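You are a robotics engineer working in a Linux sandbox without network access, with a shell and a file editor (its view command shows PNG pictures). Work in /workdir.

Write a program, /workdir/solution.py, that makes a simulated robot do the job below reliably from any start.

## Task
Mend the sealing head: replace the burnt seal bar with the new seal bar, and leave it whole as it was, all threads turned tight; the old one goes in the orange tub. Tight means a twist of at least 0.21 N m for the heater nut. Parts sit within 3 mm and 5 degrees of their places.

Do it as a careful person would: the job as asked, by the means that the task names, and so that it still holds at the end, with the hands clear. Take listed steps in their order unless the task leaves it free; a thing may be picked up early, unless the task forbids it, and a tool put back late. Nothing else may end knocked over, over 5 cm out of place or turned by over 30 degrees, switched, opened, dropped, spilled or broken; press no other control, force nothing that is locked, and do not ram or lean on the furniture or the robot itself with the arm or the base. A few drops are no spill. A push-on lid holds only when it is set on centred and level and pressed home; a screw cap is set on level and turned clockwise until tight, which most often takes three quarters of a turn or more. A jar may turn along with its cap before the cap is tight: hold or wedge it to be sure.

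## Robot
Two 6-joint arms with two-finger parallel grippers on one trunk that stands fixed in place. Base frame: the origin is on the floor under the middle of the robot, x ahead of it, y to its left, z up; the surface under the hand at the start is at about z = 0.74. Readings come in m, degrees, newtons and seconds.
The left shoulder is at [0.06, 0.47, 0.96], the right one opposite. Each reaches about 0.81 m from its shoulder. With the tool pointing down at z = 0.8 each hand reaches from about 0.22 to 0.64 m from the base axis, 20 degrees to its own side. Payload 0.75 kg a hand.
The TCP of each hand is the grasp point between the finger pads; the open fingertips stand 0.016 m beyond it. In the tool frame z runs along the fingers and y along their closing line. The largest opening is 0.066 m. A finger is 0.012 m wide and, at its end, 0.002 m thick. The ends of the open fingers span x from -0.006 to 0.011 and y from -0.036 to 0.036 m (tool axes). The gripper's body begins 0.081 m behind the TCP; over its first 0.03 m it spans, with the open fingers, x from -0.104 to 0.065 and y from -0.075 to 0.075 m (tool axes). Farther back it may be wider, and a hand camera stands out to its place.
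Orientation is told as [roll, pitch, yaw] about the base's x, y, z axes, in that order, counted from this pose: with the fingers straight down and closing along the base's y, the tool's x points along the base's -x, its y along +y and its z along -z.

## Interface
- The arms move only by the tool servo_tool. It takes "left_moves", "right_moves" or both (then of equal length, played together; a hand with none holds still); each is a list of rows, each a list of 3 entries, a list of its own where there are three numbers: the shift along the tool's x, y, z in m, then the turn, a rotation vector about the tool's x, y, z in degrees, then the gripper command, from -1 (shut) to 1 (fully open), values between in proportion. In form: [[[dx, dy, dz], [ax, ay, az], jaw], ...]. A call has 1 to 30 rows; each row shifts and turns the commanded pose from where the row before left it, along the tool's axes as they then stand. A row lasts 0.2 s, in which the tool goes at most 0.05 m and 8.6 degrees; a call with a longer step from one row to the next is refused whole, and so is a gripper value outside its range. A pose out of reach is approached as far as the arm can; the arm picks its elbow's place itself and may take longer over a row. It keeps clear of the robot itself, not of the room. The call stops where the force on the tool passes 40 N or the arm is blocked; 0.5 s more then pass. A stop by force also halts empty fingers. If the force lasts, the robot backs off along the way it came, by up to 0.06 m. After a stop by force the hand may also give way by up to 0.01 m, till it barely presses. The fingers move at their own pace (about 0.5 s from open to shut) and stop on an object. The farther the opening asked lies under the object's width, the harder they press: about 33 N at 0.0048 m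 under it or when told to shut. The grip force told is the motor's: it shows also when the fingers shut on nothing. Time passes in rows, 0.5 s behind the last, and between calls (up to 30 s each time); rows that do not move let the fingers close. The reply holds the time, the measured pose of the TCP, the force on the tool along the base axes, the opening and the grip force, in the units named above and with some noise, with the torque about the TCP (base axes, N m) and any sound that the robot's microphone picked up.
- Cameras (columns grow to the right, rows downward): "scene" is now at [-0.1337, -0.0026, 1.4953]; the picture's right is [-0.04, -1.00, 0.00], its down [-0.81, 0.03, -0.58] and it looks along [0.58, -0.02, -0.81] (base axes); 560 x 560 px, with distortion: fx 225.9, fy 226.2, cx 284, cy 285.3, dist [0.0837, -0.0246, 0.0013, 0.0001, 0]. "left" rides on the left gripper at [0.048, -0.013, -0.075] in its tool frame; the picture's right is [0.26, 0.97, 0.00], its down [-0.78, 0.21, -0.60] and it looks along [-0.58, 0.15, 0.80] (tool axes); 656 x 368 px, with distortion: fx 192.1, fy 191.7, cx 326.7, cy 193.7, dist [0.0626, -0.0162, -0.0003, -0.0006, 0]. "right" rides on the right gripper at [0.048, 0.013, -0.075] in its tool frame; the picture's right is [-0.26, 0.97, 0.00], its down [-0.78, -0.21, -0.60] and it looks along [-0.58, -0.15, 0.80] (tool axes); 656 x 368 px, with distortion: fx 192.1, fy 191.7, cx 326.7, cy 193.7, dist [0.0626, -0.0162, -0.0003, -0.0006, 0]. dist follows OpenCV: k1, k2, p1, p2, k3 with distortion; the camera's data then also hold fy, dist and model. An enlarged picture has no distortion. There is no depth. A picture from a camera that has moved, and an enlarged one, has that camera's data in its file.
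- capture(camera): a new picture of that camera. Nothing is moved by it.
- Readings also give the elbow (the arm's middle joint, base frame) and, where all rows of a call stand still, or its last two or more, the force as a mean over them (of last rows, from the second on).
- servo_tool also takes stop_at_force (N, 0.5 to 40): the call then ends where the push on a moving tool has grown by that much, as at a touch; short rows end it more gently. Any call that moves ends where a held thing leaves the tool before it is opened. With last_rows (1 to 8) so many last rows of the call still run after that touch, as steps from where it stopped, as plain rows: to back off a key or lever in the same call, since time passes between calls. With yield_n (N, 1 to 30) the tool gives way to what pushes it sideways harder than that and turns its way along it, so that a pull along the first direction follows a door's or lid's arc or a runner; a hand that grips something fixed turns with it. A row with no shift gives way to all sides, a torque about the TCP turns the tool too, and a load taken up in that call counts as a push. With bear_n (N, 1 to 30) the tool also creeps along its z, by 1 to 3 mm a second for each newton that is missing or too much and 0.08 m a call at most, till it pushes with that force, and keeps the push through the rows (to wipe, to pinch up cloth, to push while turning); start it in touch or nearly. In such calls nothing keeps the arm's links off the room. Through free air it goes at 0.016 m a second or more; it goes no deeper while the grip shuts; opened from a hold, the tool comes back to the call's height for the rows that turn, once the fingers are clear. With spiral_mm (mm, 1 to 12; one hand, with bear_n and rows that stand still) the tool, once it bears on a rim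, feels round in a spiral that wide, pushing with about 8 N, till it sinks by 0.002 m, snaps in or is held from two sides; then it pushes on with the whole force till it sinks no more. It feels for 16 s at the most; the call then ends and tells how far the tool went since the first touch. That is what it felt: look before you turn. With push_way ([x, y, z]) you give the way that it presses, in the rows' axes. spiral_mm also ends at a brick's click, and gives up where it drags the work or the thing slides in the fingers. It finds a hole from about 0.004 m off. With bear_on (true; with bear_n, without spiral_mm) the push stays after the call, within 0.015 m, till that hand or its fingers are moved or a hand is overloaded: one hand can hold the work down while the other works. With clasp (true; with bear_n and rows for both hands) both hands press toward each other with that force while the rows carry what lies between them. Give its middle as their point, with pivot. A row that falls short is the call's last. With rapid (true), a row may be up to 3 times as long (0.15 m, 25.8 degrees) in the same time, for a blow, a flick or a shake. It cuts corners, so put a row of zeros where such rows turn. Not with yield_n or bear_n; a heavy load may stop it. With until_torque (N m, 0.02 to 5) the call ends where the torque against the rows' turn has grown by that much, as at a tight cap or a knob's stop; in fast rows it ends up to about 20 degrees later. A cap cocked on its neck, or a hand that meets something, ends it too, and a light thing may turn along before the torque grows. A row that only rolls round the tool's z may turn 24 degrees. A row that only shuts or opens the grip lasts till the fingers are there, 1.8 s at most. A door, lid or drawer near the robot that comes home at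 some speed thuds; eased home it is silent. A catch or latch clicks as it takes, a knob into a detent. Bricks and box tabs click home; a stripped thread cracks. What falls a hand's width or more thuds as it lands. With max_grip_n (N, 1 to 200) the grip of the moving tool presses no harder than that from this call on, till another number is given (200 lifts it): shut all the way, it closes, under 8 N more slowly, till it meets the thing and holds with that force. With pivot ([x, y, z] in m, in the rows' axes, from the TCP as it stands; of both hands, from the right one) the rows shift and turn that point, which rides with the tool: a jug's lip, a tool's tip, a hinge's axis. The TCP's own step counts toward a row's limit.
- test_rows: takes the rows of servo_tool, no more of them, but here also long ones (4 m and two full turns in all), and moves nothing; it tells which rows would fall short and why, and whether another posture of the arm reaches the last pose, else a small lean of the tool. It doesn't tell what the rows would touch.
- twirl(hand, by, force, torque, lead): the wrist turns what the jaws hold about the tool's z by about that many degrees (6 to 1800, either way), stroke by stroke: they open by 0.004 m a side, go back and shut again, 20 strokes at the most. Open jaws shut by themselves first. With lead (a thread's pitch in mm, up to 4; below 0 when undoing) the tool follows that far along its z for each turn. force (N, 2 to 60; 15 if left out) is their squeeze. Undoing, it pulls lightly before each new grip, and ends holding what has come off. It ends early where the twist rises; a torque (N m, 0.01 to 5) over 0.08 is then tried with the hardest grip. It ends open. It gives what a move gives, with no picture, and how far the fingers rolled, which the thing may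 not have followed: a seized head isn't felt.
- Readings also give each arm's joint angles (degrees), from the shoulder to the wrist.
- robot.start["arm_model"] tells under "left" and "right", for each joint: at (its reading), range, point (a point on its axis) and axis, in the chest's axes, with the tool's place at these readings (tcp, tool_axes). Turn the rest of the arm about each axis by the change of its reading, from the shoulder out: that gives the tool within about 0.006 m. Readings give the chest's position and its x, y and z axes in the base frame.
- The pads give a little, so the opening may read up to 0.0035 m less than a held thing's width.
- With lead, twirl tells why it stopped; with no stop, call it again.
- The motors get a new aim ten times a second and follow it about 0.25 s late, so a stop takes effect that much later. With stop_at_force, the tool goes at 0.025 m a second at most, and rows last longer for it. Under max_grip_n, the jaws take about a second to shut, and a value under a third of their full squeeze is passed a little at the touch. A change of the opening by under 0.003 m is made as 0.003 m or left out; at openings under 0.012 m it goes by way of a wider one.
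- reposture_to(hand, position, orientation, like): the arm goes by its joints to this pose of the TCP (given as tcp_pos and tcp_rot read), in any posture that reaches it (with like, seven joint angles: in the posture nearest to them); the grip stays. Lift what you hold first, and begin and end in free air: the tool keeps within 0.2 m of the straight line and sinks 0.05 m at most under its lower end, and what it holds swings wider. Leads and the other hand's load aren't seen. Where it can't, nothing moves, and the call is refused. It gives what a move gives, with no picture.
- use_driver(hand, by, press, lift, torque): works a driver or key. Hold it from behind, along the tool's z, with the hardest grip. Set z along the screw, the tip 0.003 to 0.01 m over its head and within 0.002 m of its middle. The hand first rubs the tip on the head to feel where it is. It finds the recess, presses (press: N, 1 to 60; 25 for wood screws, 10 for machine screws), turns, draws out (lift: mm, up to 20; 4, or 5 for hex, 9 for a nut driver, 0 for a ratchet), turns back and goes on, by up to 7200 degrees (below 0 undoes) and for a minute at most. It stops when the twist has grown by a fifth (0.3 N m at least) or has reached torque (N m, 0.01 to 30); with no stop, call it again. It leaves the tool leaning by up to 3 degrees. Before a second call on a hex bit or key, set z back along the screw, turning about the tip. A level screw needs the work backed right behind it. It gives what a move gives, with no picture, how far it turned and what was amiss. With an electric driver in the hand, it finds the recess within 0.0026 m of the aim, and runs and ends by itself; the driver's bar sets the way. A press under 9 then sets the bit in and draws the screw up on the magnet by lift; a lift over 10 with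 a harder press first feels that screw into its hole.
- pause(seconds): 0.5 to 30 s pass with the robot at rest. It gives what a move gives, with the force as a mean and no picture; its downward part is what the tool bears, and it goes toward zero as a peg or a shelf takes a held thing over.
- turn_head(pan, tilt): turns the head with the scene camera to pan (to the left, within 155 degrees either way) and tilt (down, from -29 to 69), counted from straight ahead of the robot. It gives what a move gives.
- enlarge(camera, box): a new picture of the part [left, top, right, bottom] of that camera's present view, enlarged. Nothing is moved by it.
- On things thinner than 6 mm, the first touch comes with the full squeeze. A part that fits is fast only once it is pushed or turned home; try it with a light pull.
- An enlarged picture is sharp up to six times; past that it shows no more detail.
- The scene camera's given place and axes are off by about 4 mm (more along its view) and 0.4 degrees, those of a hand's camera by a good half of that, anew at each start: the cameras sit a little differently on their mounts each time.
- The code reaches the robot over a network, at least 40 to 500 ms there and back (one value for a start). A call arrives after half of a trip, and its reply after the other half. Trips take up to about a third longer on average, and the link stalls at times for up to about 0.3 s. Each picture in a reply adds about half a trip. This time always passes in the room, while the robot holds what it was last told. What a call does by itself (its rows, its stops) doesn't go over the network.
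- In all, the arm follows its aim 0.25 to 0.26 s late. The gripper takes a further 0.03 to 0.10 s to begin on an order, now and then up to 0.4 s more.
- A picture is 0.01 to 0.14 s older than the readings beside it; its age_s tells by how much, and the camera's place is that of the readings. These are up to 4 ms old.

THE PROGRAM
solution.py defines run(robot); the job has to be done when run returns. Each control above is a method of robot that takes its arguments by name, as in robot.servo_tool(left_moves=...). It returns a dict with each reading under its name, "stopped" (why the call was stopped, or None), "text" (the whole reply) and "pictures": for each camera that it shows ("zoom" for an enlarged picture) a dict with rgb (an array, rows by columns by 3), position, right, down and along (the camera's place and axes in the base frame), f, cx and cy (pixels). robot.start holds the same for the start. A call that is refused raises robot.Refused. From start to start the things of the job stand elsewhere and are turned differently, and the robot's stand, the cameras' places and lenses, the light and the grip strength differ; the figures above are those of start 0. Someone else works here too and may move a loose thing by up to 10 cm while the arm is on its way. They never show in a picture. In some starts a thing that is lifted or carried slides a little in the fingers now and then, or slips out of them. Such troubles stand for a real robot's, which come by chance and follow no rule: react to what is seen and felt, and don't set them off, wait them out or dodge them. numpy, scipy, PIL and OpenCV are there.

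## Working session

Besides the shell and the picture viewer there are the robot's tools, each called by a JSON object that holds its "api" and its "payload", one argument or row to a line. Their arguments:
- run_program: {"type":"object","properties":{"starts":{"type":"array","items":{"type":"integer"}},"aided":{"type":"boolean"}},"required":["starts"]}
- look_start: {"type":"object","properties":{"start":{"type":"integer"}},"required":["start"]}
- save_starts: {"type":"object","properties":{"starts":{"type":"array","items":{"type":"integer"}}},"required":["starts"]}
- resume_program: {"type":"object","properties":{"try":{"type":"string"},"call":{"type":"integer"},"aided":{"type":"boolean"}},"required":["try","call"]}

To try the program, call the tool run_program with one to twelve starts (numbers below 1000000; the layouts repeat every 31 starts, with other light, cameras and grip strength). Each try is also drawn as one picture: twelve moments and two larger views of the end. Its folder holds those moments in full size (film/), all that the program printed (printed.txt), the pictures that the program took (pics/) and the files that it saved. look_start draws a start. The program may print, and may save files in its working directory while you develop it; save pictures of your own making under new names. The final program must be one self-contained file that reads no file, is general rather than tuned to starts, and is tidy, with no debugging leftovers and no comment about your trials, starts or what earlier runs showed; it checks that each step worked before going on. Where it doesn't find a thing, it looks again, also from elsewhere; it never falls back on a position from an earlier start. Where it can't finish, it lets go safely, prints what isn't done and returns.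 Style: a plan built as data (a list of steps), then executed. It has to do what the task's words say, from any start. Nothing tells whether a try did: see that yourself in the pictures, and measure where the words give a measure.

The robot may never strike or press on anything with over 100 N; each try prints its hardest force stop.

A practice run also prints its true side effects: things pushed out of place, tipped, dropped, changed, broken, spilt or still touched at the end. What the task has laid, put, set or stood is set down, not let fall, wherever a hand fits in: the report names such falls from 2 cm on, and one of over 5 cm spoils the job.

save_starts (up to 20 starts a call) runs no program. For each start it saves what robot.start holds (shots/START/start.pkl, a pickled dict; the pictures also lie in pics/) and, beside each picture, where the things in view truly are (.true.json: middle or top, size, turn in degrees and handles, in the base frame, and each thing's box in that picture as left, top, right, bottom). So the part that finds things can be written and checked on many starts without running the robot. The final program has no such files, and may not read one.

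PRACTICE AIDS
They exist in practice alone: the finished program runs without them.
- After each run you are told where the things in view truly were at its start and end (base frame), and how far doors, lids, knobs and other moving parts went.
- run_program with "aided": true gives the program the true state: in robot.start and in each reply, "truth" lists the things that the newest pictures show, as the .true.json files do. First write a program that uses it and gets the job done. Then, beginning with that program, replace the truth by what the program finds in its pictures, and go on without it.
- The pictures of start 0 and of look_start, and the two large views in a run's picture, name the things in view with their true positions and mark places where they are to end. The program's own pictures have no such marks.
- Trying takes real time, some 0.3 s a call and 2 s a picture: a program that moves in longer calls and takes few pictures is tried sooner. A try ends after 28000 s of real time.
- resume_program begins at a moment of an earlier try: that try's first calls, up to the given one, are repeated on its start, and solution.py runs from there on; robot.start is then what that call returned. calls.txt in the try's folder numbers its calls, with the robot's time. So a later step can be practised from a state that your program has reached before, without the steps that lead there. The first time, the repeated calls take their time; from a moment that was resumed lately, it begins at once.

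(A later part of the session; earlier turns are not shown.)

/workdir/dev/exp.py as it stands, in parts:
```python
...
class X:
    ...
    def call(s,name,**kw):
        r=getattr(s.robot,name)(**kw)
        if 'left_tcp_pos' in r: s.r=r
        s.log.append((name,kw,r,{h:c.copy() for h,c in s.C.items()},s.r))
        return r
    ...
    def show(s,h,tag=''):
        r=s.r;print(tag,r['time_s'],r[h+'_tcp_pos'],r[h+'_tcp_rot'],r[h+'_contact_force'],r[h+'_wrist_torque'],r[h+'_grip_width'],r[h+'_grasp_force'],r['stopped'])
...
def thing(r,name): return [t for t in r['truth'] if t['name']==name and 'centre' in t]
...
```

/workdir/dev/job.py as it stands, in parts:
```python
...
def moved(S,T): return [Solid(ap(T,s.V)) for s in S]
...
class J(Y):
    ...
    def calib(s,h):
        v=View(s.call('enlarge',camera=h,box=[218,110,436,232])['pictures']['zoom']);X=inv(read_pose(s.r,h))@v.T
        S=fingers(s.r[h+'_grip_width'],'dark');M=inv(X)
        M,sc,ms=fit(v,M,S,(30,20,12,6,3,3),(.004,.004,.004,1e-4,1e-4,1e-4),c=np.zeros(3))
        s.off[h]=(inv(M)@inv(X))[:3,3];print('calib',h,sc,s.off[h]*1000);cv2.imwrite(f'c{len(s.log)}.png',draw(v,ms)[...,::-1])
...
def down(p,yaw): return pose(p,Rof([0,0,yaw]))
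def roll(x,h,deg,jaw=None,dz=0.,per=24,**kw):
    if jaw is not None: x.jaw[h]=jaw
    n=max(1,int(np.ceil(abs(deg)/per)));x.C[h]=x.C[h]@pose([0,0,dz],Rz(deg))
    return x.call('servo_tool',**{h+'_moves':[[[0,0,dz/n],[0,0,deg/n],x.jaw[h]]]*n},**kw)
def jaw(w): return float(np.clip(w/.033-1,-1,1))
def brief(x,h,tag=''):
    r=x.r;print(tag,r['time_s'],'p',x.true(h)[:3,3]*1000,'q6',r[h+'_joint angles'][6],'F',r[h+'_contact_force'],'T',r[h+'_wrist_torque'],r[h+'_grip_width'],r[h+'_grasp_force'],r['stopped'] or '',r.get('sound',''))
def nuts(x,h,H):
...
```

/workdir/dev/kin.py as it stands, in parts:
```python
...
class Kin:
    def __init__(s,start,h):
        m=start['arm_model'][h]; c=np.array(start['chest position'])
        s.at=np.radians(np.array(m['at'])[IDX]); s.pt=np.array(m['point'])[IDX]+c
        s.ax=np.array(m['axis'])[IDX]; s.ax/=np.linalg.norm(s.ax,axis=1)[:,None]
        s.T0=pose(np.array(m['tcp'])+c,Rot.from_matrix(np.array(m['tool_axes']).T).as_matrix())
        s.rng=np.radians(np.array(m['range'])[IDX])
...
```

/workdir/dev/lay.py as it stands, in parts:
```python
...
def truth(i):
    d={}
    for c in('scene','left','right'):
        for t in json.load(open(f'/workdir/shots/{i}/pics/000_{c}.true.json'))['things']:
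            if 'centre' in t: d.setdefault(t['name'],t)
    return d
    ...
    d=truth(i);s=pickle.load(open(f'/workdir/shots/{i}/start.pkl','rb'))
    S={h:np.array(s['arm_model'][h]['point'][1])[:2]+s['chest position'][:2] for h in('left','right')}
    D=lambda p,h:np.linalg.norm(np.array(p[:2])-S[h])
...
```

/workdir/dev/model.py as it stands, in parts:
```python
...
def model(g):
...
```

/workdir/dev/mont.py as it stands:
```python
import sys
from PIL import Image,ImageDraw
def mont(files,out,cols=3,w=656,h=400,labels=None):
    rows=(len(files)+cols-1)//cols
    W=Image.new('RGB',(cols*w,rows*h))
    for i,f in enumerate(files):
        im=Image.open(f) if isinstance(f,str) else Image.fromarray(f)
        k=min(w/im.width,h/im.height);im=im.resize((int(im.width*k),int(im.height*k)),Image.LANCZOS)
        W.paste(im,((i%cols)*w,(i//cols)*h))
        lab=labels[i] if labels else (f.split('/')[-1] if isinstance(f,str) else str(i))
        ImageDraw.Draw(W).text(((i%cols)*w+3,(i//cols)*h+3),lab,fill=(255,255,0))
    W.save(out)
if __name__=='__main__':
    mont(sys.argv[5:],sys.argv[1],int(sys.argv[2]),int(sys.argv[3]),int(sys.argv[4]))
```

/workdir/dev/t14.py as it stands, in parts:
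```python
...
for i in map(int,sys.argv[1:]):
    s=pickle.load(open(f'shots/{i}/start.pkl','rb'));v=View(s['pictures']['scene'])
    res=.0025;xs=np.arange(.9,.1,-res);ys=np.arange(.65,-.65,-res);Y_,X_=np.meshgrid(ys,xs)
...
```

View /workdir/dev/a.png

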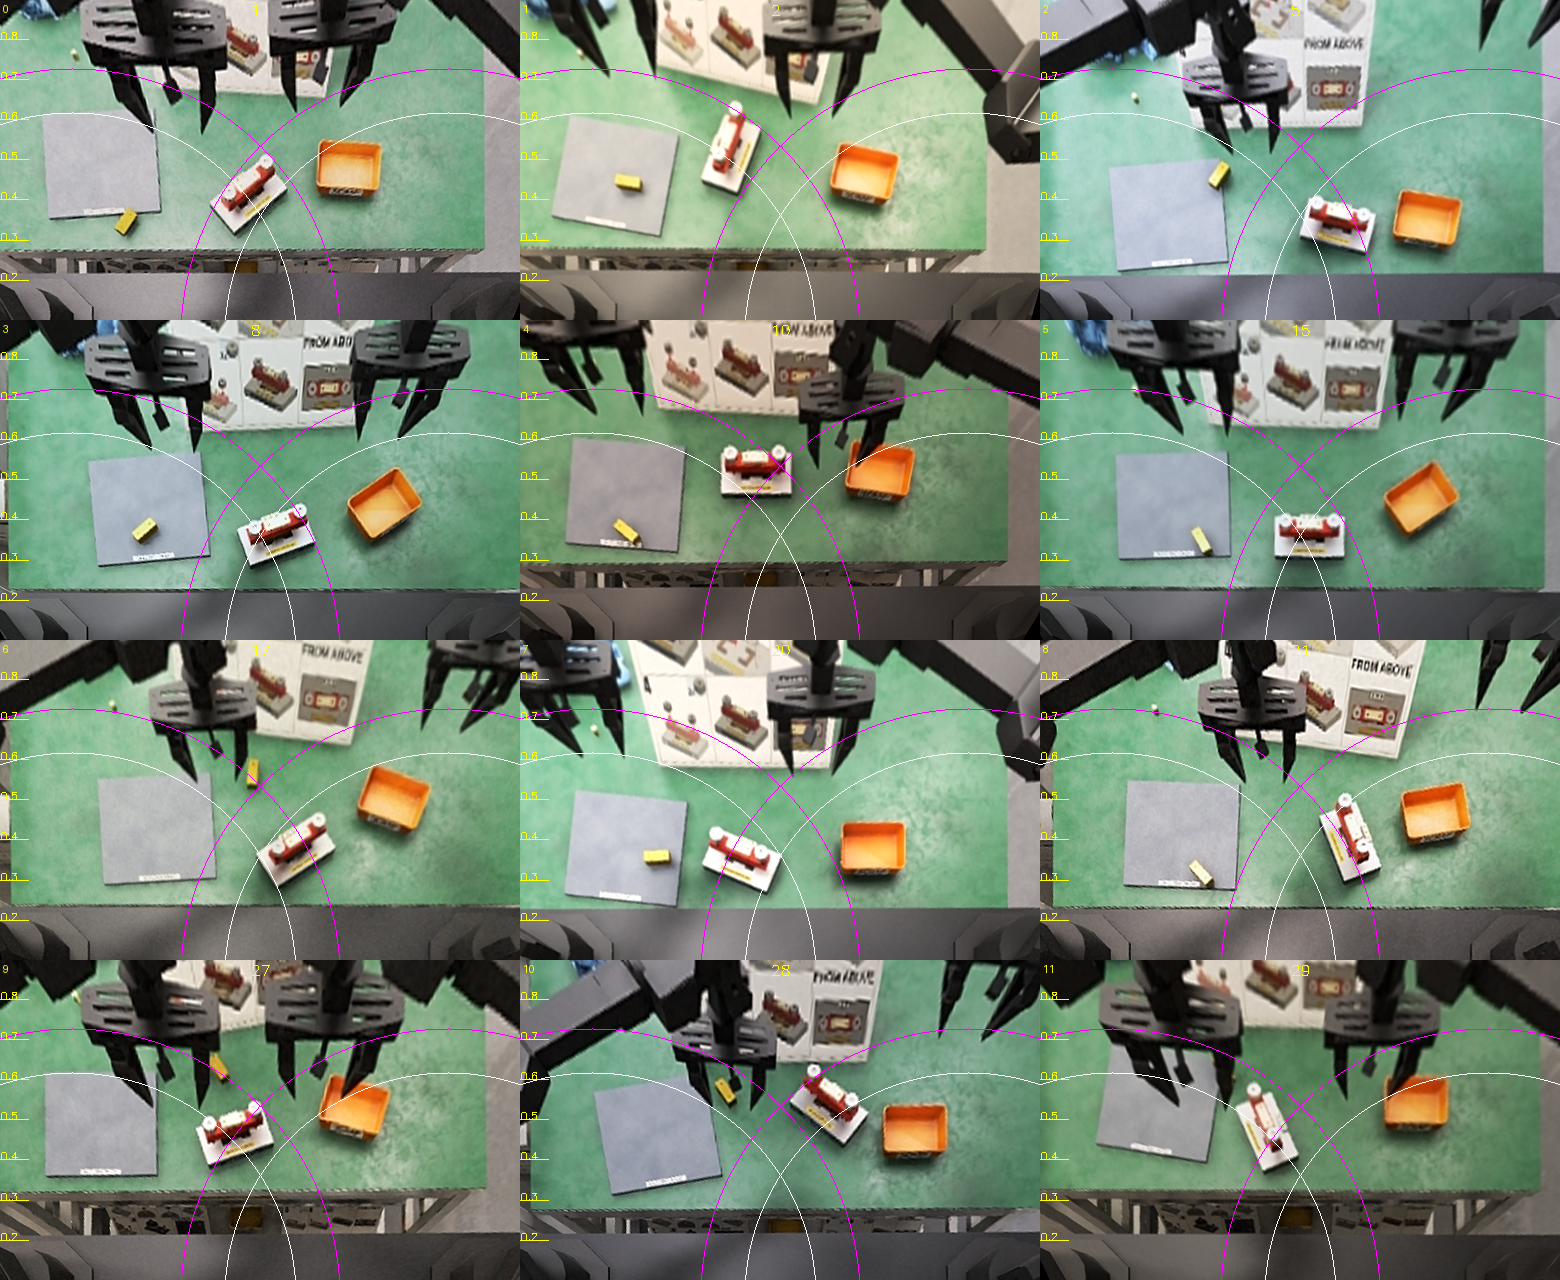

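```bash
mkdir -p /workdir/src; cd /workdir/src; cat > a_geom.py <<'E'
"""Mend the sealing head: swap the burnt seal bar for the new one and put the head together again.

The head is drawn to a place that both arms reach, taken apart, rebuilt and pushed back. Things are
found by colour from above, then measured by fitting their outlines in enlarged hand-camera
pictures; the same fits correct the arms' readings. The job is the list PLAN at the end.
Units are metres and radians unless a name or a comment says otherwise.
"""
import cv2
import numpy as np
from scipy.optimize import least_squares
from scipy.spatial import ConvexHull
from scipy.spatial.transform import Rotation

TABLE = 0.74
DEG = np.pi / 180
DOWN = np.diag([-1.0, 1.0, -1.0])


class Trouble(Exception):
    """A step did not work."""


# ---------------------------------------------------------------- poses

def turn(vector):
    return Rotation.from_rotvec(vector).as_matrix()


def rotvec(R):
    return Rotation.from_matrix(R[:3, :3]).as_rotvec()


def pose(p=(0, 0, 0), R=np.eye(3)):
    T = np.eye(4)
    T[:3, :3], T[:3, 3] = R, p
    return T


def level(x, y, z, yaw=0.0):
    return pose((x, y, z), turn([0, 0, yaw]))


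def inv(T):
    return pose(-T[:3, :3].T @ T[:3, 3], T[:3, :3].T)


def apply(T, points):
    return np.asarray(points, float) @ T[:3, :3].T + T[:3, 3]


def raised(T, dz):
    return pose((0, 0, dz)) @ T


def at_height(T, z):
    return raised(T, z - T[2, 3])


def yaw_of(T):
    return np.arctan2(T[1, 0], T[0, 0])


def tilt_of(T):
    return np.arccos(min(1.0, abs(T[2, 2])))


def wrap(angle):
    return (angle + np.pi) % (2 * np.pi) - np.pi


def gap(A, B):
    """The shift and the turn, in base axes, that take B to A."""
    return np.r_[A[:3, 3] - B[:3, 3], rotvec(A[:3, :3] @ B[:3, :3].T)]


def norm(v):
    return np.linalg.norm(v, axis=-1)


E
cat > b_arm.py <<'E'
# ---------------------------------------------------------------- arms

class Chain:
    """Kinematics of one arm, from the model that the robot gives."""
    JOINTS = [0, 1, 3, 4, 5, 6]

    def __init__(self, model, chest):
        self.zero = np.array(model["at"])[self.JOINTS] * DEG
        self.range = np.array(model["range"])[self.JOINTS] * DEG
        self.points = np.array(model["point"])[self.JOINTS] + chest
        axes = np.array(model["axis"])[self.JOINTS]
        self.axes = axes / norm(axes)[:, None]
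        self.tool = pose(np.array(model["tcp"]) + chest, turn(rotvec(np.array(model["tool_axes"]).T)))
        self.shoulder = self.points[1]

    def forward(self, q):
        """The tool's pose and the Jacobian."""
        T, lines = np.eye(4), []
        for point, axis, R in zip(self.points, self.axes, turn(self.axes * (q - self.zero)[:, None])):
            lines.append((apply(T, point), T[:3, :3] @ axis))
            T = T @ pose(point - R @ point, R)
        T = T @ self.tool
        points, axes = np.array(lines).transpose(1, 0, 2)
        return T, np.c_[np.cross(axes, T[:3, 3] - points), axes].T

    def fk(self, q):
        return self.forward(q)[0]

    def ik(self, T, q):
        q = np.array(q, float)
        for _ in range(40):
            F, J = self.forward(q)
            error = gap(T, F)
            if np.abs(error).max() < 1e-6:
                break
            step = np.linalg.solve(J.T @ J + 1e-6 * np.eye(6), J.T @ error)
            q += step * min(1, 0.5 / np.abs(step).max())
        return q

    def posture(self, T):
        """Elbow-up joint angles for a pose that points roughly down."""
        dx, dy = T[:2, 3] - self.shoulder[:2]
        bearing = -np.arctan2(dy, dx)
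        q = np.array([bearing, 0.3, 1.3, 0, 1.4, 0])
        q[5] = wrap(yaw_of(T) - yaw_of(self.fk(q)))
        q = self.ik(T, q)
        q[5] = wrap(q[5])
        return q

    def span(self, T):
        """How far the wrist is from the shoulder at this pose."""
        return norm(T[:3, 3] - 0.2 * T[:3, 2] - self.shoulder)


class Arm:
    """One arm. Its poses are true ones: the readings corrected by joint offsets found by sight.

    Friction leaves each joint behind its command by a lag that depends on the way it last moved.
    The lags are learnt from every move and added to the next commands.
    """
    LAG_PER_REACH = np.array([[0, -1.8, 0, 0, 0, 0], [0, -4.0, 0, 0, 0, 0]]) * DEG

    def __init__(self, job, side):
        self.job, self.side = job, side
        start = job.reading
        self.chain = Chain(start["arm_model"][side], np.array(start["chest position"]))
        self.command = self.read()
        self.opening = 0.066
        self.offsets = np.zeros(6)
        self.lags = np.array([[0.1, 0.4, 0.3, 0.2, 0.2, 0.25], [-0.1, -2.0, -0.2, -0.2, -0.3, -0.25]]) * DEG
        self.in_step = True
        self.lens = View(start["pictures"][side])
        self.mount = inv(self.read()) @ self.lens.pose
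        self.mount_shift = np.eye(4)
        self.sighted = False
        self.load = None

    def get(self, name):
        return np.array(self.job.reading[f"{self.side}_{name}"])

    def read(self):
        return pose(self.get("tcp_pos"), Rotation.from_euler("xyz", self.get("tcp_rot") * DEG).as_matrix() @ DOWN)

    def joints(self):
        return self.chain.ik(self.read(), self.get("joint angles")[Chain.JOINTS] * DEG)

    def pose(self):
        return self.chain.fk(self.joints() + self.offsets)

    def width(self):
        return float(self.get("grip_width"))

    def lag_table(self, q):
        reach = norm(self.chain.fk(q)[:2, 3] - self.chain.shoulder[:2])
        return self.lags + self.LAG_PER_REACH * (reach - 0.55)

    def lag(self):
        q = self.joints()
        return self.chain.ik(self.command, q) - q

    def play(self, rows, **options):
        """Play rows of (shift, turn); tell whether they ran to their end."""
        jaw = float(np.clip(self.opening / 0.033 - 1, -1, 1))
        for i in range(0, len(rows), 30):
            moves = [[list(map(float, shift)), [float(a / DEG) for a in by], jaw] for shift, by in rows[i:i + 30]]
            if self.job.call("servo_tool", **{self.side + "_moves": moves}, **options)["stopped"]:
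                self.command, self.in_step = self.read(), False
                return False
        for shift, by in rows:
            self.command = self.command @ pose(shift, turn(by))
        return True

    def follow(self, poses, **options):
        """Command these poses, in the frame of the readings, one after the other."""
        rows, A = [], self.command
        for B in poses:
            step = inv(A) @ B
            shift, by = step[:3, 3], rotvec(step)
            n = int(max(norm(shift) / 0.048, norm(by) / (8.4 * DEG))) + 1
            rows += [(turn(by * i / n).T @ shift / n, by / n) for i in range(n)]
            A = B
        return self.play(rows, **options)

    def move(self, T, pace=0.03, **options):
        """Go to a true pose along a straight line, `pace` metres a row."""
        chain, q0 = self.chain, self.joints()
        start = chain.fk(q0 + self.offsets)
        q1 = chain.posture(T) - self.offsets
        if abs(wrap(q1[5] - q0[5])) < 0.1:
            q1[5] = q0[5] + wrap(q1[5] - q0[5])
        if norm(gap(chain.fk(q1 + self.offsets), T)) > 0.002:
            raise Trouble(f"the {self.side} arm does not reach there")
        n = int(max(norm(gap(T, start)[:3]) / pace, norm(gap(T, start)[3:]) / (8 * DEG),
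                    abs(q1[5] - q0[5] - q1[0] + q0[0]) / (8 * DEG))) + 1
        lag, q, way, poses = self.lag(), q0, np.zeros(6), []
        for s in np.arange(1, n + 1) / n:
            between = q0 + s * (q1 - q0) + self.offsets
            F = pose(start[:3, 3] + s * (T[:3, 3] - start[:3, 3]), chain.fk(between)[:3, :3])
            step = chain.ik(F, between) - self.offsets - q
            moving = np.abs(step) > 0.1 * DEG / n
            way = np.where(moving, np.sign(step), way)
            before, lag = lag, np.where(moving, np.where(step > 0, *self.lag_table(q + step)), lag)
            if not poses and np.abs(lag - before).max() > 0.5 * DEG:
                poses.append(chain.fk(q + before + 0.85 * (lag - before)))
            q = q + step
            poses.append(chain.fk(q + lag))
        done = self.follow(poses, **options)
        if done and np.abs(gap(self.pose(), T)[:3]).max() < 0.012:
            self.learn(q0, way)
        return done

    def learn(self, q0, way):
        q, lag = self.joints(), self.lag()
        table = self.lag_table(q)
        for j in np.flatnonzero((q - q0) * way > 0.2 * DEG):
            k = int(way[j] < 0)
            self.lags[k, j] += 0.4 * np.clip(lag[j] - table[k, j], -DEG, DEG)

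    def settle(self, T, across=0.0006, along=0.002, tries=6):
        """Creep up to a true pose; the stiffly running waist and shoulder rest where they can."""
        chain = self.chain
        weights = 1 / np.array([3e-4, 3e-4, 6e-4, 0.5 * DEG, 0.5 * DEG, 0.3 * DEG])
        for _ in range(tries):
            q = self.joints()
            F, J = chain.forward(q + self.offsets)
            error = gap(T, F)
            if norm(error[:2]) < across and abs(error[2]) < along and abs(error[5]) < 0.4 * DEG \
                    and norm(error[3:5]) < DEG:
                return True
            if abs(error[2]) < along / 2:
                error[2] = 0
            free = np.abs(np.linalg.solve(J, error)) > np.array([0.12, 0.45, 0, 0, 0, 0]) * DEG
            step = np.zeros(6)
            step[free] = np.linalg.lstsq(weights[:, None] * J[:, free], weights * error, rcond=None)[0]
            way = np.sign(step) * (np.abs(step) > 0.06 * DEG)
            lag, (forth, back) = self.lag(), 0.8 * self.lag_table(q)
            lag = np.where(way > 0, np.maximum(lag, forth), np.where(way < 0, np.minimum(lag, back), lag))
            if not self.follow([chain.fk(q + step * np.abs(way) + lag)]):
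                break
            self.learn(q, way)
        return False

    def roll(self, angle, sink=0.0, pace=24 * DEG, **options):
        """Turn the wrist alone, anticlockwise as seen from above."""
        n = int(abs(angle) / (pace * 0.999)) + 1
        return self.play([((0, 0, sink / n), (0, 0, -angle / n))] * n, **options)

    def grip(self, opening):
        self.opening = opening
        self.play([((0, 0, 0), (0, 0, 0))])

    def regain_step(self):
        """After a stop the robot's command is not known: give it a new one. Needs free air."""
        if not self.in_step:
            T = raised(self.read(), 0.02)
            angles = Rotation.from_matrix(T[:3, :3] @ DOWN).as_euler("xyz", degrees=True)
            self.job.call("reposture_to", hand=self.side, position=T[:3, 3].tolist(), orientation=angles.tolist(),
                          like=self.get("joint angles").tolist())
            self.command, self.in_step = T, True

    def view(self, points, margin):
        """An enlarged picture of where these points should be, placed by the true pose."""
        tool = self.pose()
        self.lens.pose = tool @ self.mount_shift @ self.mount
        view = self.job.enlarge(self.side, self.lens, points, margin)
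        view.pose = tool @ self.mount_shift @ inv(self.read()) @ view.pose
        return view


E
cat > c_sight.py <<'E'
# ---------------------------------------------------------------- outlines in pictures

class View:
    """A picture with its camera."""

    def __init__(self, picture):
        self.rgb = np.asarray(picture["rgb"])
        self.size = np.array(self.rgb.shape[1::-1])
        axes = np.array([picture["right"], picture["down"], picture["along"]]).T
        self.pose = pose(picture["position"], turn(rotvec(axes)))
        self.f = np.array([picture["f"], picture.get("fy") or picture["f"]])
        self.centre = np.array([picture["cx"], picture["cy"]])
        self.dist = picture.get("dist")
        self.channels = {}

    def pixels(self, points):
        """Where points given in the camera's frame show."""
        n = points[..., :2] / np.maximum(points[..., 2:], 1e-3)
        if self.dist is not None:
            r = np.minimum((n * n).sum(-1, keepdims=True), 4.5)
            n = n * (1 + r * (self.dist[0] + r * self.dist[1]))
        return n * self.f + self.centre

    def channel(self, name):
        """A measure of colour that drops where a thing of that colour ends."""
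        if name not in self.channels:
            r, g, b = cv2.split(cv2.GaussianBlur(self.rgb.astype(np.float32) / 255, (0, 0), 0.8))
            total = r + g + b + 0.2
            self.channels[name] = {
                "red": lambda: 3 * (r - g) / total,
                "not red": lambda: 3 * (g - r) / total,
                "yellow": lambda: 4 * (np.minimum(r, g) - b) / total,
                "not green": lambda: 6 * ((r + b) / 2 - g) / total,
                "dark": lambda: -0.7 * np.log(total),
                "bright": lambda: 0.7 * np.log(total),
            }[name]()
        return self.channels[name]


def sample(image, uv):
    uv = uv.astype(np.float32)
    return cv2.remap(image, uv[..., 0], uv[..., 1], cv2.INTER_LINEAR, borderMode=cv2.BORDER_REPLICATE)


class Solid:
    """A convex piece of a thing. Its outline is sought in a colour channel, if it names one."""

    def __init__(self, points, channel=None, weight=1.0, opaque=True, keep=None):
        self.points, self.channel, self.weight, self.keep = np.asarray(points, float), channel, weight, keep
        self.planes = np.unique(ConvexHull(self.points).equations.round(7), axis=0) if opaque else None

    def hides(self, eye, points):
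        normals, distances = self.planes[:, :3], self.planes[:, 3] - 0.0007
        slope = (points - eye) @ normals.T
        with np.errstate(divide="ignore", invalid="ignore"):
            t = -(normals @ eye + distances) / slope
        enter, leave = np.where(slope < 0, t, -np.inf).max(1), np.where(slope > 0, t, np.inf).min(1)
        return (enter < leave) & (enter < 1 - 0.003 / norm(points - eye)) & (leave > 0)


def placed(solids, T, seen=False):
    """The solids at another pose; unless `seen`, they only hide things."""
    return [Solid(apply(T, s.points), s.channel if seen else None, s.weight, s.planes is not None)
            for s in solids if seen or s.planes is not None]


def outline(view, M, solids, spacing):
    """For each solid: the visible points of its outline, their pixels and their outward normals."""
    eye, found = inv(M)[:3, 3], []
    for solid in solids:
        X = apply(M, solid.points)
        if solid.channel is None or X[:, 2].min() < 0.005:
            continue
        flat = X[:, :2] / X[:, 2:] * view.f
        a = cv2.convexHull(flat.astype(np.float32), returnPoints=False).ravel()
        b = np.roll(a, -1)
        lengths = norm(flat[b] - flat[a])
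        run = np.r_[0, np.cumsum(lengths)]
        count = int(np.clip(run[-1] / spacing, 8, 400))
        along = (np.arange(count) + 0.5) / count * run[-1]
        k = np.searchsorted(run, along) - 1
        share = ((along - run[k]) / lengths[k])[:, None]
        points = solid.points[a[k]] * (1 - share) + solid.points[b[k]] * share
        normals = (flat[b[k]] - flat[a[k]])[:, ::-1] * [1, -1] / lengths[k, None]
        uv = view.pixels(apply(M, points))
        visible = ((uv > 4) & (uv < view.size - 5)).all(1)
        if solid.keep:
            visible &= solid.keep(points)
        for other in solids:
            if other is not solid and other.planes is not None and visible.any():
                visible[visible] = ~other.hides(eye, points[visible])
        if visible.any():
            found.append((solid, points[visible], uv[visible], normals[visible]))
    return found


def edges(image, uv, normals, reach):
    """The offset and the strength of the best drop along each normal."""
    step, half = (0.5, 3) if reach < 8 else (1.0, 2)
    s = np.arange(-reach - 3, reach + 3.01, step)
    line, tangents = uv[:, None] + s[:, None] * normals[:, None], normals[:, None, ::-1] * [-1, 1]
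    profile = sum(sample(image, line + side * tangents) for side in (-1.5, 0, 1.5)) / 3
    drop, s = profile[:, :-2 * half] - profile[:, 2 * half:], s[half:-half]
    i = np.clip((drop * np.exp(-0.5 * (s / reach) ** 2)).argmax(1), 1, len(s) - 2)
    a, b, c = (drop[np.arange(len(drop)), i + k] for k in (-1, 0, 1))
    peak = np.clip(0.5 * (a - c) / np.minimum(a - 2 * b + c, -1e-6), -1, 1)
    return s[i] + peak * step, np.where((b >= a) & (b >= c), b, 0)


def fit(view, T, solids, slack, reaches=(12, 6, 3, 3), start=None):
    """The pose near T at which the solids' outlines lie on edges, and the share that does.

    `slack` is how far the pose may be off, along and about the thing's own axes.
    """
    M, prior = inv(view.pose) @ T, np.diag(1 / np.square(slack))
    x = np.zeros(6) if start is None else np.r_[(inv(T) @ start)[:3, 3], rotvec(inv(T) @ start)]
    for reach in reaches:
        found = outline(view, M @ pose(x[:3], turn(x[3:])), solids, 5.0)
        if not found:
            return T, 0.0
        points, uv, normals = (np.vstack([f[k] for f in found]) for k in (1, 2, 3))
        offset, strength = np.hstack([edges(view.channel(s.channel), u, n, reach) for s, _, u, n in found])
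        worth = np.concatenate([np.full(len(u), s.weight) for s, _, u, _ in found])
        trust, targets = worth * np.clip((strength - 0.06) / 0.12, 0, 1), uv + offset[:, None] * normals

        def misses(x):
            return ((view.pixels(apply(M @ pose(x[:3], turn(x[3:])), points)) - targets) * normals).sum(1)

        for k in range(4):
            miss = misses(x)
            J = np.array([misses(x + 1e-6 * e) - miss for e in np.eye(6)]).T / 1e-6
            scale = max(0.7, reach / (2 + 1.5 * k))
            w = trust / (1 + (miss / scale) ** 2) ** 2 / (3 * scale) ** 2
            x = x - np.linalg.solve(J.T @ (J * w[:, None]) + prior, J.T @ (w * miss) + prior @ x)
    return T @ pose(x[:3], turn(x[3:])), float(trust[np.abs(misses(x)) < 1.5].sum() / max(worth.sum(), 15))


def guesses(view, T, solids, spread, twists, count=4):
    """The best poses among those that show the thing shifted in the picture and turned on its foot."""
    reach = spread * view.f[0]
    step = max(1.5, reach / 22)
    shifts = np.stack(np.meshgrid(*[np.arange(-reach, reach + 0.01, step)] * 2), -1)
    slopes, peaks = {}, []
    for twist in twists:
        M = inv(view.pose) @ T @ level(0, 0, 0, twist)
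        score = np.zeros(shifts.shape[:2], np.float32)
        for solid, _, uv, normals in outline(view, M, solids, 8.0):
            if solid.channel not in slopes:
                soft = cv2.GaussianBlur(view.channel(solid.channel), (0, 0), step)
                slopes[solid.channel] = np.dstack([cv2.Sobel(soft, -1, 1, 0), cv2.Sobel(soft, -1, 0, 1)]) * step / 3.2
            drop = -(sample(slopes[solid.channel], uv[:, None] + shifts.reshape(-1, 2)) * normals[:, None]).sum(2)
            score += solid.weight * np.clip(drop, -0.1, 0.3).sum(0).reshape(score.shape)
        tops = np.argwhere(score >= cv2.dilate(score, np.ones((5, 5))))
        peaks += [(score[i, j], shifts[i, j], M) for i, j in tops]
    peaks.sort(key=lambda peak: -peak[0])
    return [view.pose @ pose(np.r_[shift / view.f * M[2, 3], 0]) @ M for _, shift, M in peaks[:count]]


def search(view, T, solids, slack, spread, twists=(0,)):
    starts = [T] + guesses(view, T, solids, spread, twists)
    return max((fit(view, T, solids, slack, start=start) for start in starts), key=lambda result: result[1])


E
cd /workdir; python3 -c "
import pickle;G=pickle.load(open('dev/G.pkl','rb'));print({k:round(float(v)*1000,2) for k,v in G.items()})
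s=pickle.load(open('shots/0/start.pkl','rb'));print(s['arm_model']['left'],s['arm_model']['right']['range'])"
```

```text
{'cx': 86.0, 'cy': 48.52, 'cz': 19.65, 'lz': 22.1, 'lx': 39.98, 'ly0': -41.06, 'ly1': -31.53, 'bx': 70.0, 'by': 14.71, 'bz0': 41.23, 'bz1': 60.44, 'px': 30.51, 'py': 11.39, 'pz': 68.55, 'pc': 2.05, 'sx': 20.06, 'sz': 68.91, 'sr': 2.59, 'nx': 54.22, 'nz': 78.14, 'hr': 4.28, 'tx': 14.07, 'ty': 39.79, 'tz': 31.13, 'tr': 2.29}
{'at': [40.01, 5.16, 0.01, 89.42, 0.08, 85.95, 39.86], 'range': [[-175.0, 175.0], [-104.0, 70.0], [0.0, 0.0], [2.0, 178.0], [-175.0, 175.0], [-105.0, 126.0], [-175.0, 175.0]], 'point': [[0.06, 0.47, -0.0481], [0.06, 0.47, 0.0], [0.06, 0.47, 0.0], [0.1261, 0.4145, 0.2934], [0.2788, 0.2864, 0.2775], [0.3551, 0.2223, 0.2695], [0.3543, 0.2228, 0.1647]], 'axis': [[0.0, 0.0, -1.0], [0.6429, 0.766, 0.0], [0.0, 0.0, 0.0], [0.6429, 0.766, 0.0], [-0.7635, 0.6408, 0.0799], [0.6428, 0.766, -0.0013], [0.0079, -0.0049, 1.0]], 'slides': [False, False, False, False, False, False, False], 'tcp': [0.3536, 0.2233, 0.0697], 'tool_axes': [[-1.0, 0.0016, 0.0071], [0.0017, 1.0, 0.0049], [-0.0071, 0.0049, -1.0]]} [[-175.0, 175.0], [-104.0, 70.0], [0.0, 0.0], [2.0, 178.0], [-175.0, 175.0], [-105.0, 126.0], [-175.0, 175.0]]
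```

```bash
cd /workdir/src; cat > d_shapes.py <<'E'
# ---------------------------------------------------------------- shapes
# Each thing's frame lies in the middle of its underside, with x along it and z up.

def box(half_x, ys, zs, chamfer=0.0):
    lo, hi = np.array([-half_x, ys[0], zs[0]]), np.array([half_x, ys[1], zs[1] + 1e-5])
    signs = np.array([[a, b, c] for a in (-1, 1) for b in (-1, 1) for c in (-1, 1)])
    return np.vstack([(lo + hi) / 2 + signs * ((hi - lo) / 2 - chamfer * (1 - axis))
                      for axis in np.eye(3)[:3 if chamfer else 1]])


def ring(x, y, radius, zs, n=16):
    a = np.arange(n) * 2 * np.pi / n
    return np.vstack([np.c_[x + radius * np.cos(a), y + radius * np.sin(a), np.full(n, z)] for z in zs])


def mark(points, channel, weight=1.0):
    return Solid(points, channel, weight, opaque=False)


def fingers(width):
    """The fingers in the tool's frame, as things that hide others."""
    rows = [(0.016, -0.0021, 0.0077, 0.0, 0.002), (-0.02, -0.0155, 0.0143, 0.0036, 0.019),
            (-0.06, -0.03, 0.025, 0.0036, 0.035)]
    points = np.array([[x, y + width / 2, z] for z, *xy in rows for x in xy[:2] for y in xy[2:]])
    return [Solid(points * [1, side, 1]) for side in (-1, 1)]


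def fingertips(width):
    return [Solid(s.points[:8], "dark", opaque=False, keep=lambda p: p[:, 2] > -0.016) for s in fingers(width)]


STUD_X, STUD_TOP = 0.054, 0.076
BAR_SEAT, BLOCK_SEAT, NUT_SEAT = 0.022, 0.042, 0.060
CARRIER = [
    mark(box(0.086, (-0.0485, 0.0485), (0.0197, 0.0197)), "not green", 0.15),
    mark(box(0.04, (-0.0411, -0.0315), (0.0221, 0.0221)), "yellow"),
    Solid(box(0.021, (0.034, 0.046), (0.022, 0.031))),
    *[mark(ring(x, 0.0398, 0.0023, [0.0311], 12), "yellow") for x in (-0.014, 0, 0.014)],
]
BLOCK = [
    Solid(box(0.07, (-0.0147, 0.0147), (-0.0007, 0.0184)), "red"),
    Solid(box(0.0305, (-0.0114, 0.0114), (0.018, 0.0265), 0.002), "not red", 0.5),
    *[mark(ring(x, 0, 0.0026, [0.0269], 12), "yellow") for x in (-0.02, 0.02)],
]
NUT = [Solid(ring(0, 0, 0.0145, [0, 0.0175])), mark(ring(0, 0, 0.0043, [0.018]), "dark")]
BAR = [Solid(box(0.03, (-0.012, 0.012), (0, 0.02)), "yellow")]


E
cat > e_job.py <<'E'
# ---------------------------------------------------------------- the job

class Job:
    def __init__(self, robot):
        self.robot, self.reading = robot, robot.start
        self.arms = {side: Arm(self, side) for side in ("left", "right")}
        self.lens = View(robot.start["pictures"]["scene"])

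    def call(self, name, **arguments):
        reply = getattr(self.robot, name)(**arguments)
        if "left_tcp_pos" in reply:
            self.reading = reply
        return reply

    def enlarge(self, camera, lens, points, margin):
        uv = lens.pixels(apply(inv(lens.pose), points))
        lo = np.clip(uv.min(0) - margin, 0, lens.size - 30)
        hi = np.clip(uv.max(0) + margin, lo + 30, lens.size)
        reply = self.call("enlarge", camera=camera, box=[int(k) for k in (*lo, *hi)])
        return View(reply["pictures"]["zoom"])

    def measure_mount(self, arm):
        tips = fingertips(arm.width())
        view = arm.view(apply(arm.pose(), np.vstack([s.points[:4] for s in tips])), 45)
        T, score = fit(view, arm.pose(), tips, [0.004] * 3 + [1e-4] * 3, (30, 20, 12, 6, 3, 3))
        arm.mount_shift = inv(T) @ arm.pose() @ arm.mount_shift
        return score

    def look(self, arm, T, solids, slack, spread=0.05, twists=(0,)):
        corners = apply(T, np.vstack([s.points for s in solids]))
        view = arm.view(corners, 8 + 150 * spread)
        hiding = placed(fingers(arm.width()), inv(T) @ arm.pose())
        return search(view, T, solids + hiding, slack, spread, twists)

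    def look_head(self, arm, solids):
        tight = arm.sighted
        slack = [0.02, 0.02, 0.004 if tight else 0.015] + [(2 if tight else 6) * DEG] * 2 + [10 * DEG]
        T, score = self.look(arm, self.head, solids, slack, 0.06 if tight else 0.16, np.array([0, -5, 5]) * DEG)
        seen, q, before, old = inv(arm.pose()) @ T, arm.joints(), arm.offsets, self.head
        give = np.array([0.05, 0.05, 0.5] if tight else [0.005, 0.005, 0.03])

        def head(x):
            return level(*(old[:2, 3] + x[6:8]), TABLE, yaw_of(old) + x[8])

        def misses(x):
            return np.r_[gap(arm.chain.fk(q + x[:6]) @ seen, head(x)) / ([3e-4] * 3 + [0.004] * 3),
                         (x[:6] - before) / ((0.5 if tight else 2.5) * DEG), x[6:] / give]

        x = least_squares(misses, np.r_[before, 0, 0, 0]).x
        arm.offsets, arm.sighted, self.head = x[:6], True, head(x)
        return score


def grip_on(T, height, yaw=0.0):
    return T @ level(0, 0, height, yaw) @ pose(R=DOWN)


def handier(arm, poses):
    return min(poses, key=lambda T: abs(arm.chain.posture(T)[5]))


E
cat > /workdir/dev/hook.py <<'E'
"""dev harness: builds the solution from src/, logs calls, replays, draws fits"""
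import glob,os,sys,pickle,json,numpy as np,cv2
np.set_printoptions(precision=2,suppress=True,linewidth=200)
def build(): return ''.join(open(f).read() for f in sorted(glob.glob('/workdir/src/[a-z]_*.py')))
class Tap:
    def __init__(s,robot,run=None,n=0):
        s.robot=robot;s.Refused=getattr(robot,'Refused',Exception);s.log=[];s.old=[];s.truth={}
        if run:
            d=glob.glob(f'/workdir/runs/{run}*')[0];s.start,L=pickle.load(open(d+'/log.pkl','rb'));s.old=L[:n]
            s.out=sys.stdout
            if robot is not None: sys.stdout=open(os.devnull,'w')
        else: s.start=robot.start
        s.note(s.start)
    def note(s,r):
        seen={}
        for t in r.get('truth',[]):
            if 'centre' in t: seen.setdefault(t['name'],[]).append(t)
        s.truth.update(seen)
    def live(s): return len(s.log)>=len(s.old)
    def __getattr__(s,name):
        def f(**kw):
            i=len(s.log)
            if i<len(s.old):
                e=s.old[i]
                if i==len(s.old)-1 or e[0]!=name: sys.stdout=s.out
                assert e[0]==name,(i,e[0],name);r=e[2]
                if isinstance(r,str): s.log.append(e);raise s.Refused(r)
            else:
                try: r=getattr(s.robot,name)(**kw)
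                except s.Refused as x: s.log.append((name,kw,str(x)));print('REFUSED',name,x);raise
                if r.get('stopped'): print('  stop',i+1,r['stopped'])
            s.log.append((name,kw,r));s.note(r);return r
        return f
    def save(s): pickle.dump((s.start,s.log),open('log.pkl','wb'))
def draw(g,view,T,solids,k=1.5):
    im=cv2.resize(view.rgb,None,fx=k,fy=k,interpolation=cv2.INTER_CUBIC)
    for s,P,uv,n in g['outline'](view,g['inv'](view.pose)@T,solids,6.):
        d,st=g['edges'](view.channel(s.channel),uv,n,3)
        for u,a,b in zip(uv,d,st):
            cv2.circle(im,(int((u[0]+.5)*k*16-8),int((u[1]+.5)*k*16-8)),18,(0,0,255) if b>.07 and abs(a)<1.5 else (255,0,255),-1,cv2.LINE_AA,4)
    return im
def watch(g,tap,pics=True):
    old=g['search']
    def search(view,T,solids,*a,**k):
        R,sc=old(view,T,solids,*a,**k);d=g['inv'](T)@R
        print('  fit',len(tap.log),'%.2f'%sc,d[:3,3]*1000,np.degrees(g['rotvec'](d)))
        if pics and tap.live(): cv2.imwrite('v%03d.jpg'%len(tap.log),draw(g,view,R,solids)[...,::-1])
        return R,sc
    g['search']=search
def show(tap,arm,tag='',T=None,g=None):
    r=arm.job.reading;h=arm.side
    e='' if T is None else 'err %s'%(g['gap'](arm.pose(),T)*np.r_[[1000]*3,[57.3]*3])
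    print(tag,len(tap.log),'p',arm.pose()[:3,3]*1000,e,'q6',r[h+'_joint angles'][6],'F',r[h+'_contact_force'],'Tz',r[h+'_wrist_torque'][2],'w',r[h+'_grip_width'],r[h+'_grasp_force'])
def tr(tap,*names):
    print('   true',[(n[:10],t['centre'],t['yaw'],t['tilt']) for n in names for t in tap.truth.get(n,[])])
E
cat > /workdir/solution.py <<'E'
import sys;sys.path.insert(0,'/workdir/dev')
from hook import *
exec(build())
def run(robot):
    tap=Tap(robot);watch(globals(),tap);job=Job(tap);L,R=job.arms.values()
    sh=lambda a,tag='',T=None:show(tap,a,tag,T,globals())
    t=tap.truth['head carrier'][0];job.head=level(*t['centre'][:2],TABLE,t['yaw']*DEG)
    def model(block=True,nuts=(-1,1)):
        return CARRIER+(placed(BLOCK,level(0,0,BLOCK_SEAT),True) if block else [])+[s for k in nuts for s in placed(NUT,level(k*STUD_X,0,NUT_SEAT),True)]
    try:
        for a,y in((L,.42),(R,-.42)):
            T=grip_on(level(.3,y,0),.95);a.move(T);sh(a,'away',T);print(job.measure_mount(a),a.mount_shift[:3,3]*1000)
        a=L
        over=lambda z:handier(a,[grip_on(job.head,z,k) for k in(0,np.pi)])
        a.opening=.05
        a.move(over(.15));job.look_head(a,model());print(a.offsets/DEG)
        a.move(over(.10));job.look_head(a,model());print(a.offsets/DEG)
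        T=over(.064);a.move(T,.01);sh(a,'down',T);a.settle(T,.001);sh(a,'settled',T)
        a.grip(0);sh(a,'shut',T);held=inv(a.pose())@job.head
        goal=level(.36,0,TABLE,-90*DEG)
        T=goal@inv(held);a.move(T,.008);sh(a,'dragged',T)
        job.head=a.pose()@held;job.look_head(a,model());tr(tap,'head carrier');print(job.head[:2,3],yaw_of(job.head)/DEG,inv(held)@inv(a.pose())@job.head)
        for k in range(4):
            a.follow([raised(a.command,.012)]);sh(a,'lift')
        a.view(apply(job.head,CARRIER[0].points),20);tr(tap,'head carrier')
        T=at_height(a.pose(),TABLE+.063);a.move(T,.005);sh(a,'low',T)
        a.grip(.05);sh(a,'open');T=raised(a.pose(),.05);a.move(T,.01);sh(a,'up',T);job.look_head(a,model());tr(tap,'head carrier')
    finally: tap.save()
E
```

```text
(no output)
```

{"api": "run_program", "payload": {
  "starts": [0],
  "aided": true
}}

```text
start 0: the program ran to its end; ended at 46 s after 23 calls; force stops 0; side effects: none; picture: runs/013_start0/film.png
truly, at the start (base frame, m): head carrier middle [0.444, 0.085, 0.778], turned -135.0 degrees; new seal bar middle [0.374, 0.334, 0.758], turned -7.0 degrees; heater block middle [0.444, 0.085, 0.795], turned -135.0 degrees; heater nut middle [0.482, 0.123, 0.809], turned -135.0 degrees; heater nut middle [0.405, 0.047, 0.809], turned -135.0 degrees; burnt seal bar middle [0.444, 0.085, 0.772], turned -135.0 degrees; orange tub top [0.469, -0.193, 0.743], turned -61.0 degrees; orange tub middle [0.469, -0.193, 0.757], turned -61.0 degrees; repair kit board middle [0.397, 0.381, 0.744], turned -83.0 degrees; leaflet middle [0.72, 0.081, 0.873], turned -84.0 degrees
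truly, at the end (base frame, m): head carrier middle [0.348, 0.022, 0.778], turned -92.0 degrees; new seal bar middle [0.374, 0.334, 0.758], turned -7.0 degrees; heater block middle [0.348, 0.021, 0.795], turned -91.0 degrees; heater nut middle [0.35, 0.076, 0.809], turned -92.0 degrees; heater nut middle [0.346, -0.032, 0.809], turned -92.0 degrees; burnt seal bar middle [0.348, 0.022, 0.772], turned -92.0 degrees; orange tub top [0.469, -0.193, 0.743], turned -61.0 degrees; orange tub middle [0.469, -0.193, 0.757], turned -61.0 degrees; leaflet middle [0.72, 0.081, 0.873], turned -84.0 degrees; repair kit board middle [0.397, 0.381, 0.744], turned -83.0 degrees
away 1 p [300.7 418.9 950.5] err [ 0.7 -1.1  0.5 -0.7  0.1 -0.2] q6 10.9 F [6.7, -1.4, 0.7] Tz -0.01 w 0.066 0.1
0.8431372549019608 [ 2.82  0.59 -1.42]
away 3 p [ 300.7 -418.7  949.9] err [ 0.7  1.3 -0.1  1.1  0.   0.2] q6 10.5 F [6.6, 2.1, 0.6] Tz 0.03 w 0.066 0.1
0.896774193548387 [0.87 1.4  2.27]
  fit 6 0.84 [-8.15 -1.06 -2.68] [-0.75  2.91 -1.57]
[-0.97 -0.5   0.41  2.92 -0.61  0.05]
  fit 8 0.77 [-1.97 -0.24  0.63] [-0.44  0.64 -0.08]
[-0.98 -0.38  0.3   3.47 -0.98  0.05]
down 9 p [444.64  80.58 803.45] err [-1.28 -0.92 -0.55  0.06 -0.15  0.25] q6 -89.3 F [1.6, -2.6, 1.6] Tz 0.09 w 0.0502 0.1
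settled 11 p [445.64  82.27 802.64] err [-0.28  0.77 -1.36  0.18 -0.05 -0.34] q6 -90.1 F [-6.1, 6.0, 1.0] Tz 0.01 w 0.0502 0.0
shut 12 p [446.06  82.26 802.66] err [ 0.14  0.77 -1.34  0.11  0.02 -0.34] q6 -90.3 F [-5.3, 5.5, -0.5] Tz 0.0 w 0.0294 32.6
dragged 13 p [385.07  21.65 802.19] err [25.51 21.01 -0.48  2.13 -1.33  0.16] q6 -34.6 F [0.8, 23.4, 7.3] Tz -0.47 w 0.0323 32.4
  fit 14 0.46 [-3.19 -0.64  0.36] [ -0.43  -1.16 -10.86]
   true [('head carri', [0.384, 0.031, 0.778], -102.0, 0)]
[0.38 0.02] -100.36864354103999 [[ 0.98  0.19 -0.02 -0.  ]
 [-0.19  0.98  0.01 -0.  ]
 [ 0.02 -0.01  1.    0.  ]
 [ 0.    0.    0.    1.  ]]
lift 15 p [382.58  18.68 802.33]  q6 -34.6 F [7.1, 14.0, -7.6] Tz -0.49 w 0.032 33.0
lift 16 p [374.91  18.26 802.82]  q6 -34.1 F [4.1, 11.9, -14.5] Tz -0.4 w 0.0314 33.1
lift 17 p [362.49  14.32 805.3 ]  q6 -33.7 F [-4.8, 16.2, -25.2] Tz -0.21 w 0.0297 32.6
lift 18 p [349.74   8.49 808.5 ]  q6 -33.2 F [-9.0, 16.0, -28.9] Tz -0.04 w 0.0297 33.1
   true [('head carri', [0.35, 0.022, 0.781], -92.0, 2)]
low 20 p [348.     7.98 806.77] err [-1.74 -0.51  3.77  0.3   0.2  -0.2 ] q6 -33.2 F [-2.0, 1.8, 12.8] Tz -0.06 w 0.0297 32.7
open 21 p [349.6    6.81 803.73]  q6 -33.1 F [1.0, -2.0, 1.8] Tz -0.01 w 0.0495 0.1
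up 22 p [350.29   6.28 850.46] err [ 0.7  -0.53 -3.27  0.25  0.13  0.17] q6 -32.8 F [0.0, -1.2, -4.8] Tz 0.0 w 0.0495 0.1
  fit 23 0.06 [ -3.67 -14.23  -0.13] [ 0.07 -0.02  3.83]
   true [('head carri', [0.348, 0.022, 0.778], -92.0, 0)]
```

```bash
cd /workdir; R=$(ls -d runs/* | tail -1); head -14 $R/printed.txt;  python3 dev/mont.py dev/a.png 2 800 455 $R/v*.jpg
```

```text
away 1 p [300.7 418.9 950.5] err [ 0.7 -1.1  0.5 -0.7  0.1 -0.2] q6 10.9 F [6.7, -1.4, 0.7] Tz -0.01 w 0.066 0.1
0.8431372549019608 [ 2.82  0.59 -1.42]
away 3 p [ 300.7 -418.7  949.9] err [ 0.7  1.3 -0.1  1.1  0.   0.2] q6 10.5 F [6.6, 2.1, 0.6] Tz 0.03 w 0.066 0.1
0.896774193548387 [0.87 1.4  2.27]
  fit 6 0.84 [-8.15 -1.06 -2.68] [-0.75  2.91 -1.57]
[-0.97 -0.5   0.41  2.92 -0.61  0.05]
  fit 8 0.77 [-1.97 -0.24  0.63] [-0.44  0.64 -0.08]
[-0.98 -0.38  0.3   3.47 -0.98  0.05]
down 9 p [444.64  80.58 803.45] err [-1.28 -0.92 -0.55  0.06 -0.15  0.25] q6 -89.3 F [1.6, -2.6, 1.6] Tz 0.09 w 0.0502 0.1
settled 11 p [445.64  82.27 802.64] err [-0.28  0.77 -1.36  0.18 -0.05 -0.34] q6 -90.1 F [-6.1, 6.0, 1.0] Tz 0.01 w 0.0502 0.0
shut 12 p [446.06  82.26 802.66] err [ 0.14  0.77 -1.34  0.11  0.02 -0.34] q6 -90.3 F [-5.3, 5.5, -0.5] Tz 0.0 w 0.0294 32.6
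dragged 13 p [385.07  21.65 802.19] err [25.51 21.01 -0.48  2.13 -1.33  0.16] q6 -34.6 F [0.8, 23.4, 7.3] Tz -0.47 w 0.0323 32.4
  fit 14 0.46 [-3.19 -0.64  0.36] [ -0.43  -1.16 -10.86]
   true [('head carri', [0.384, 0.031, 0.778], -102.0, 0)]
```

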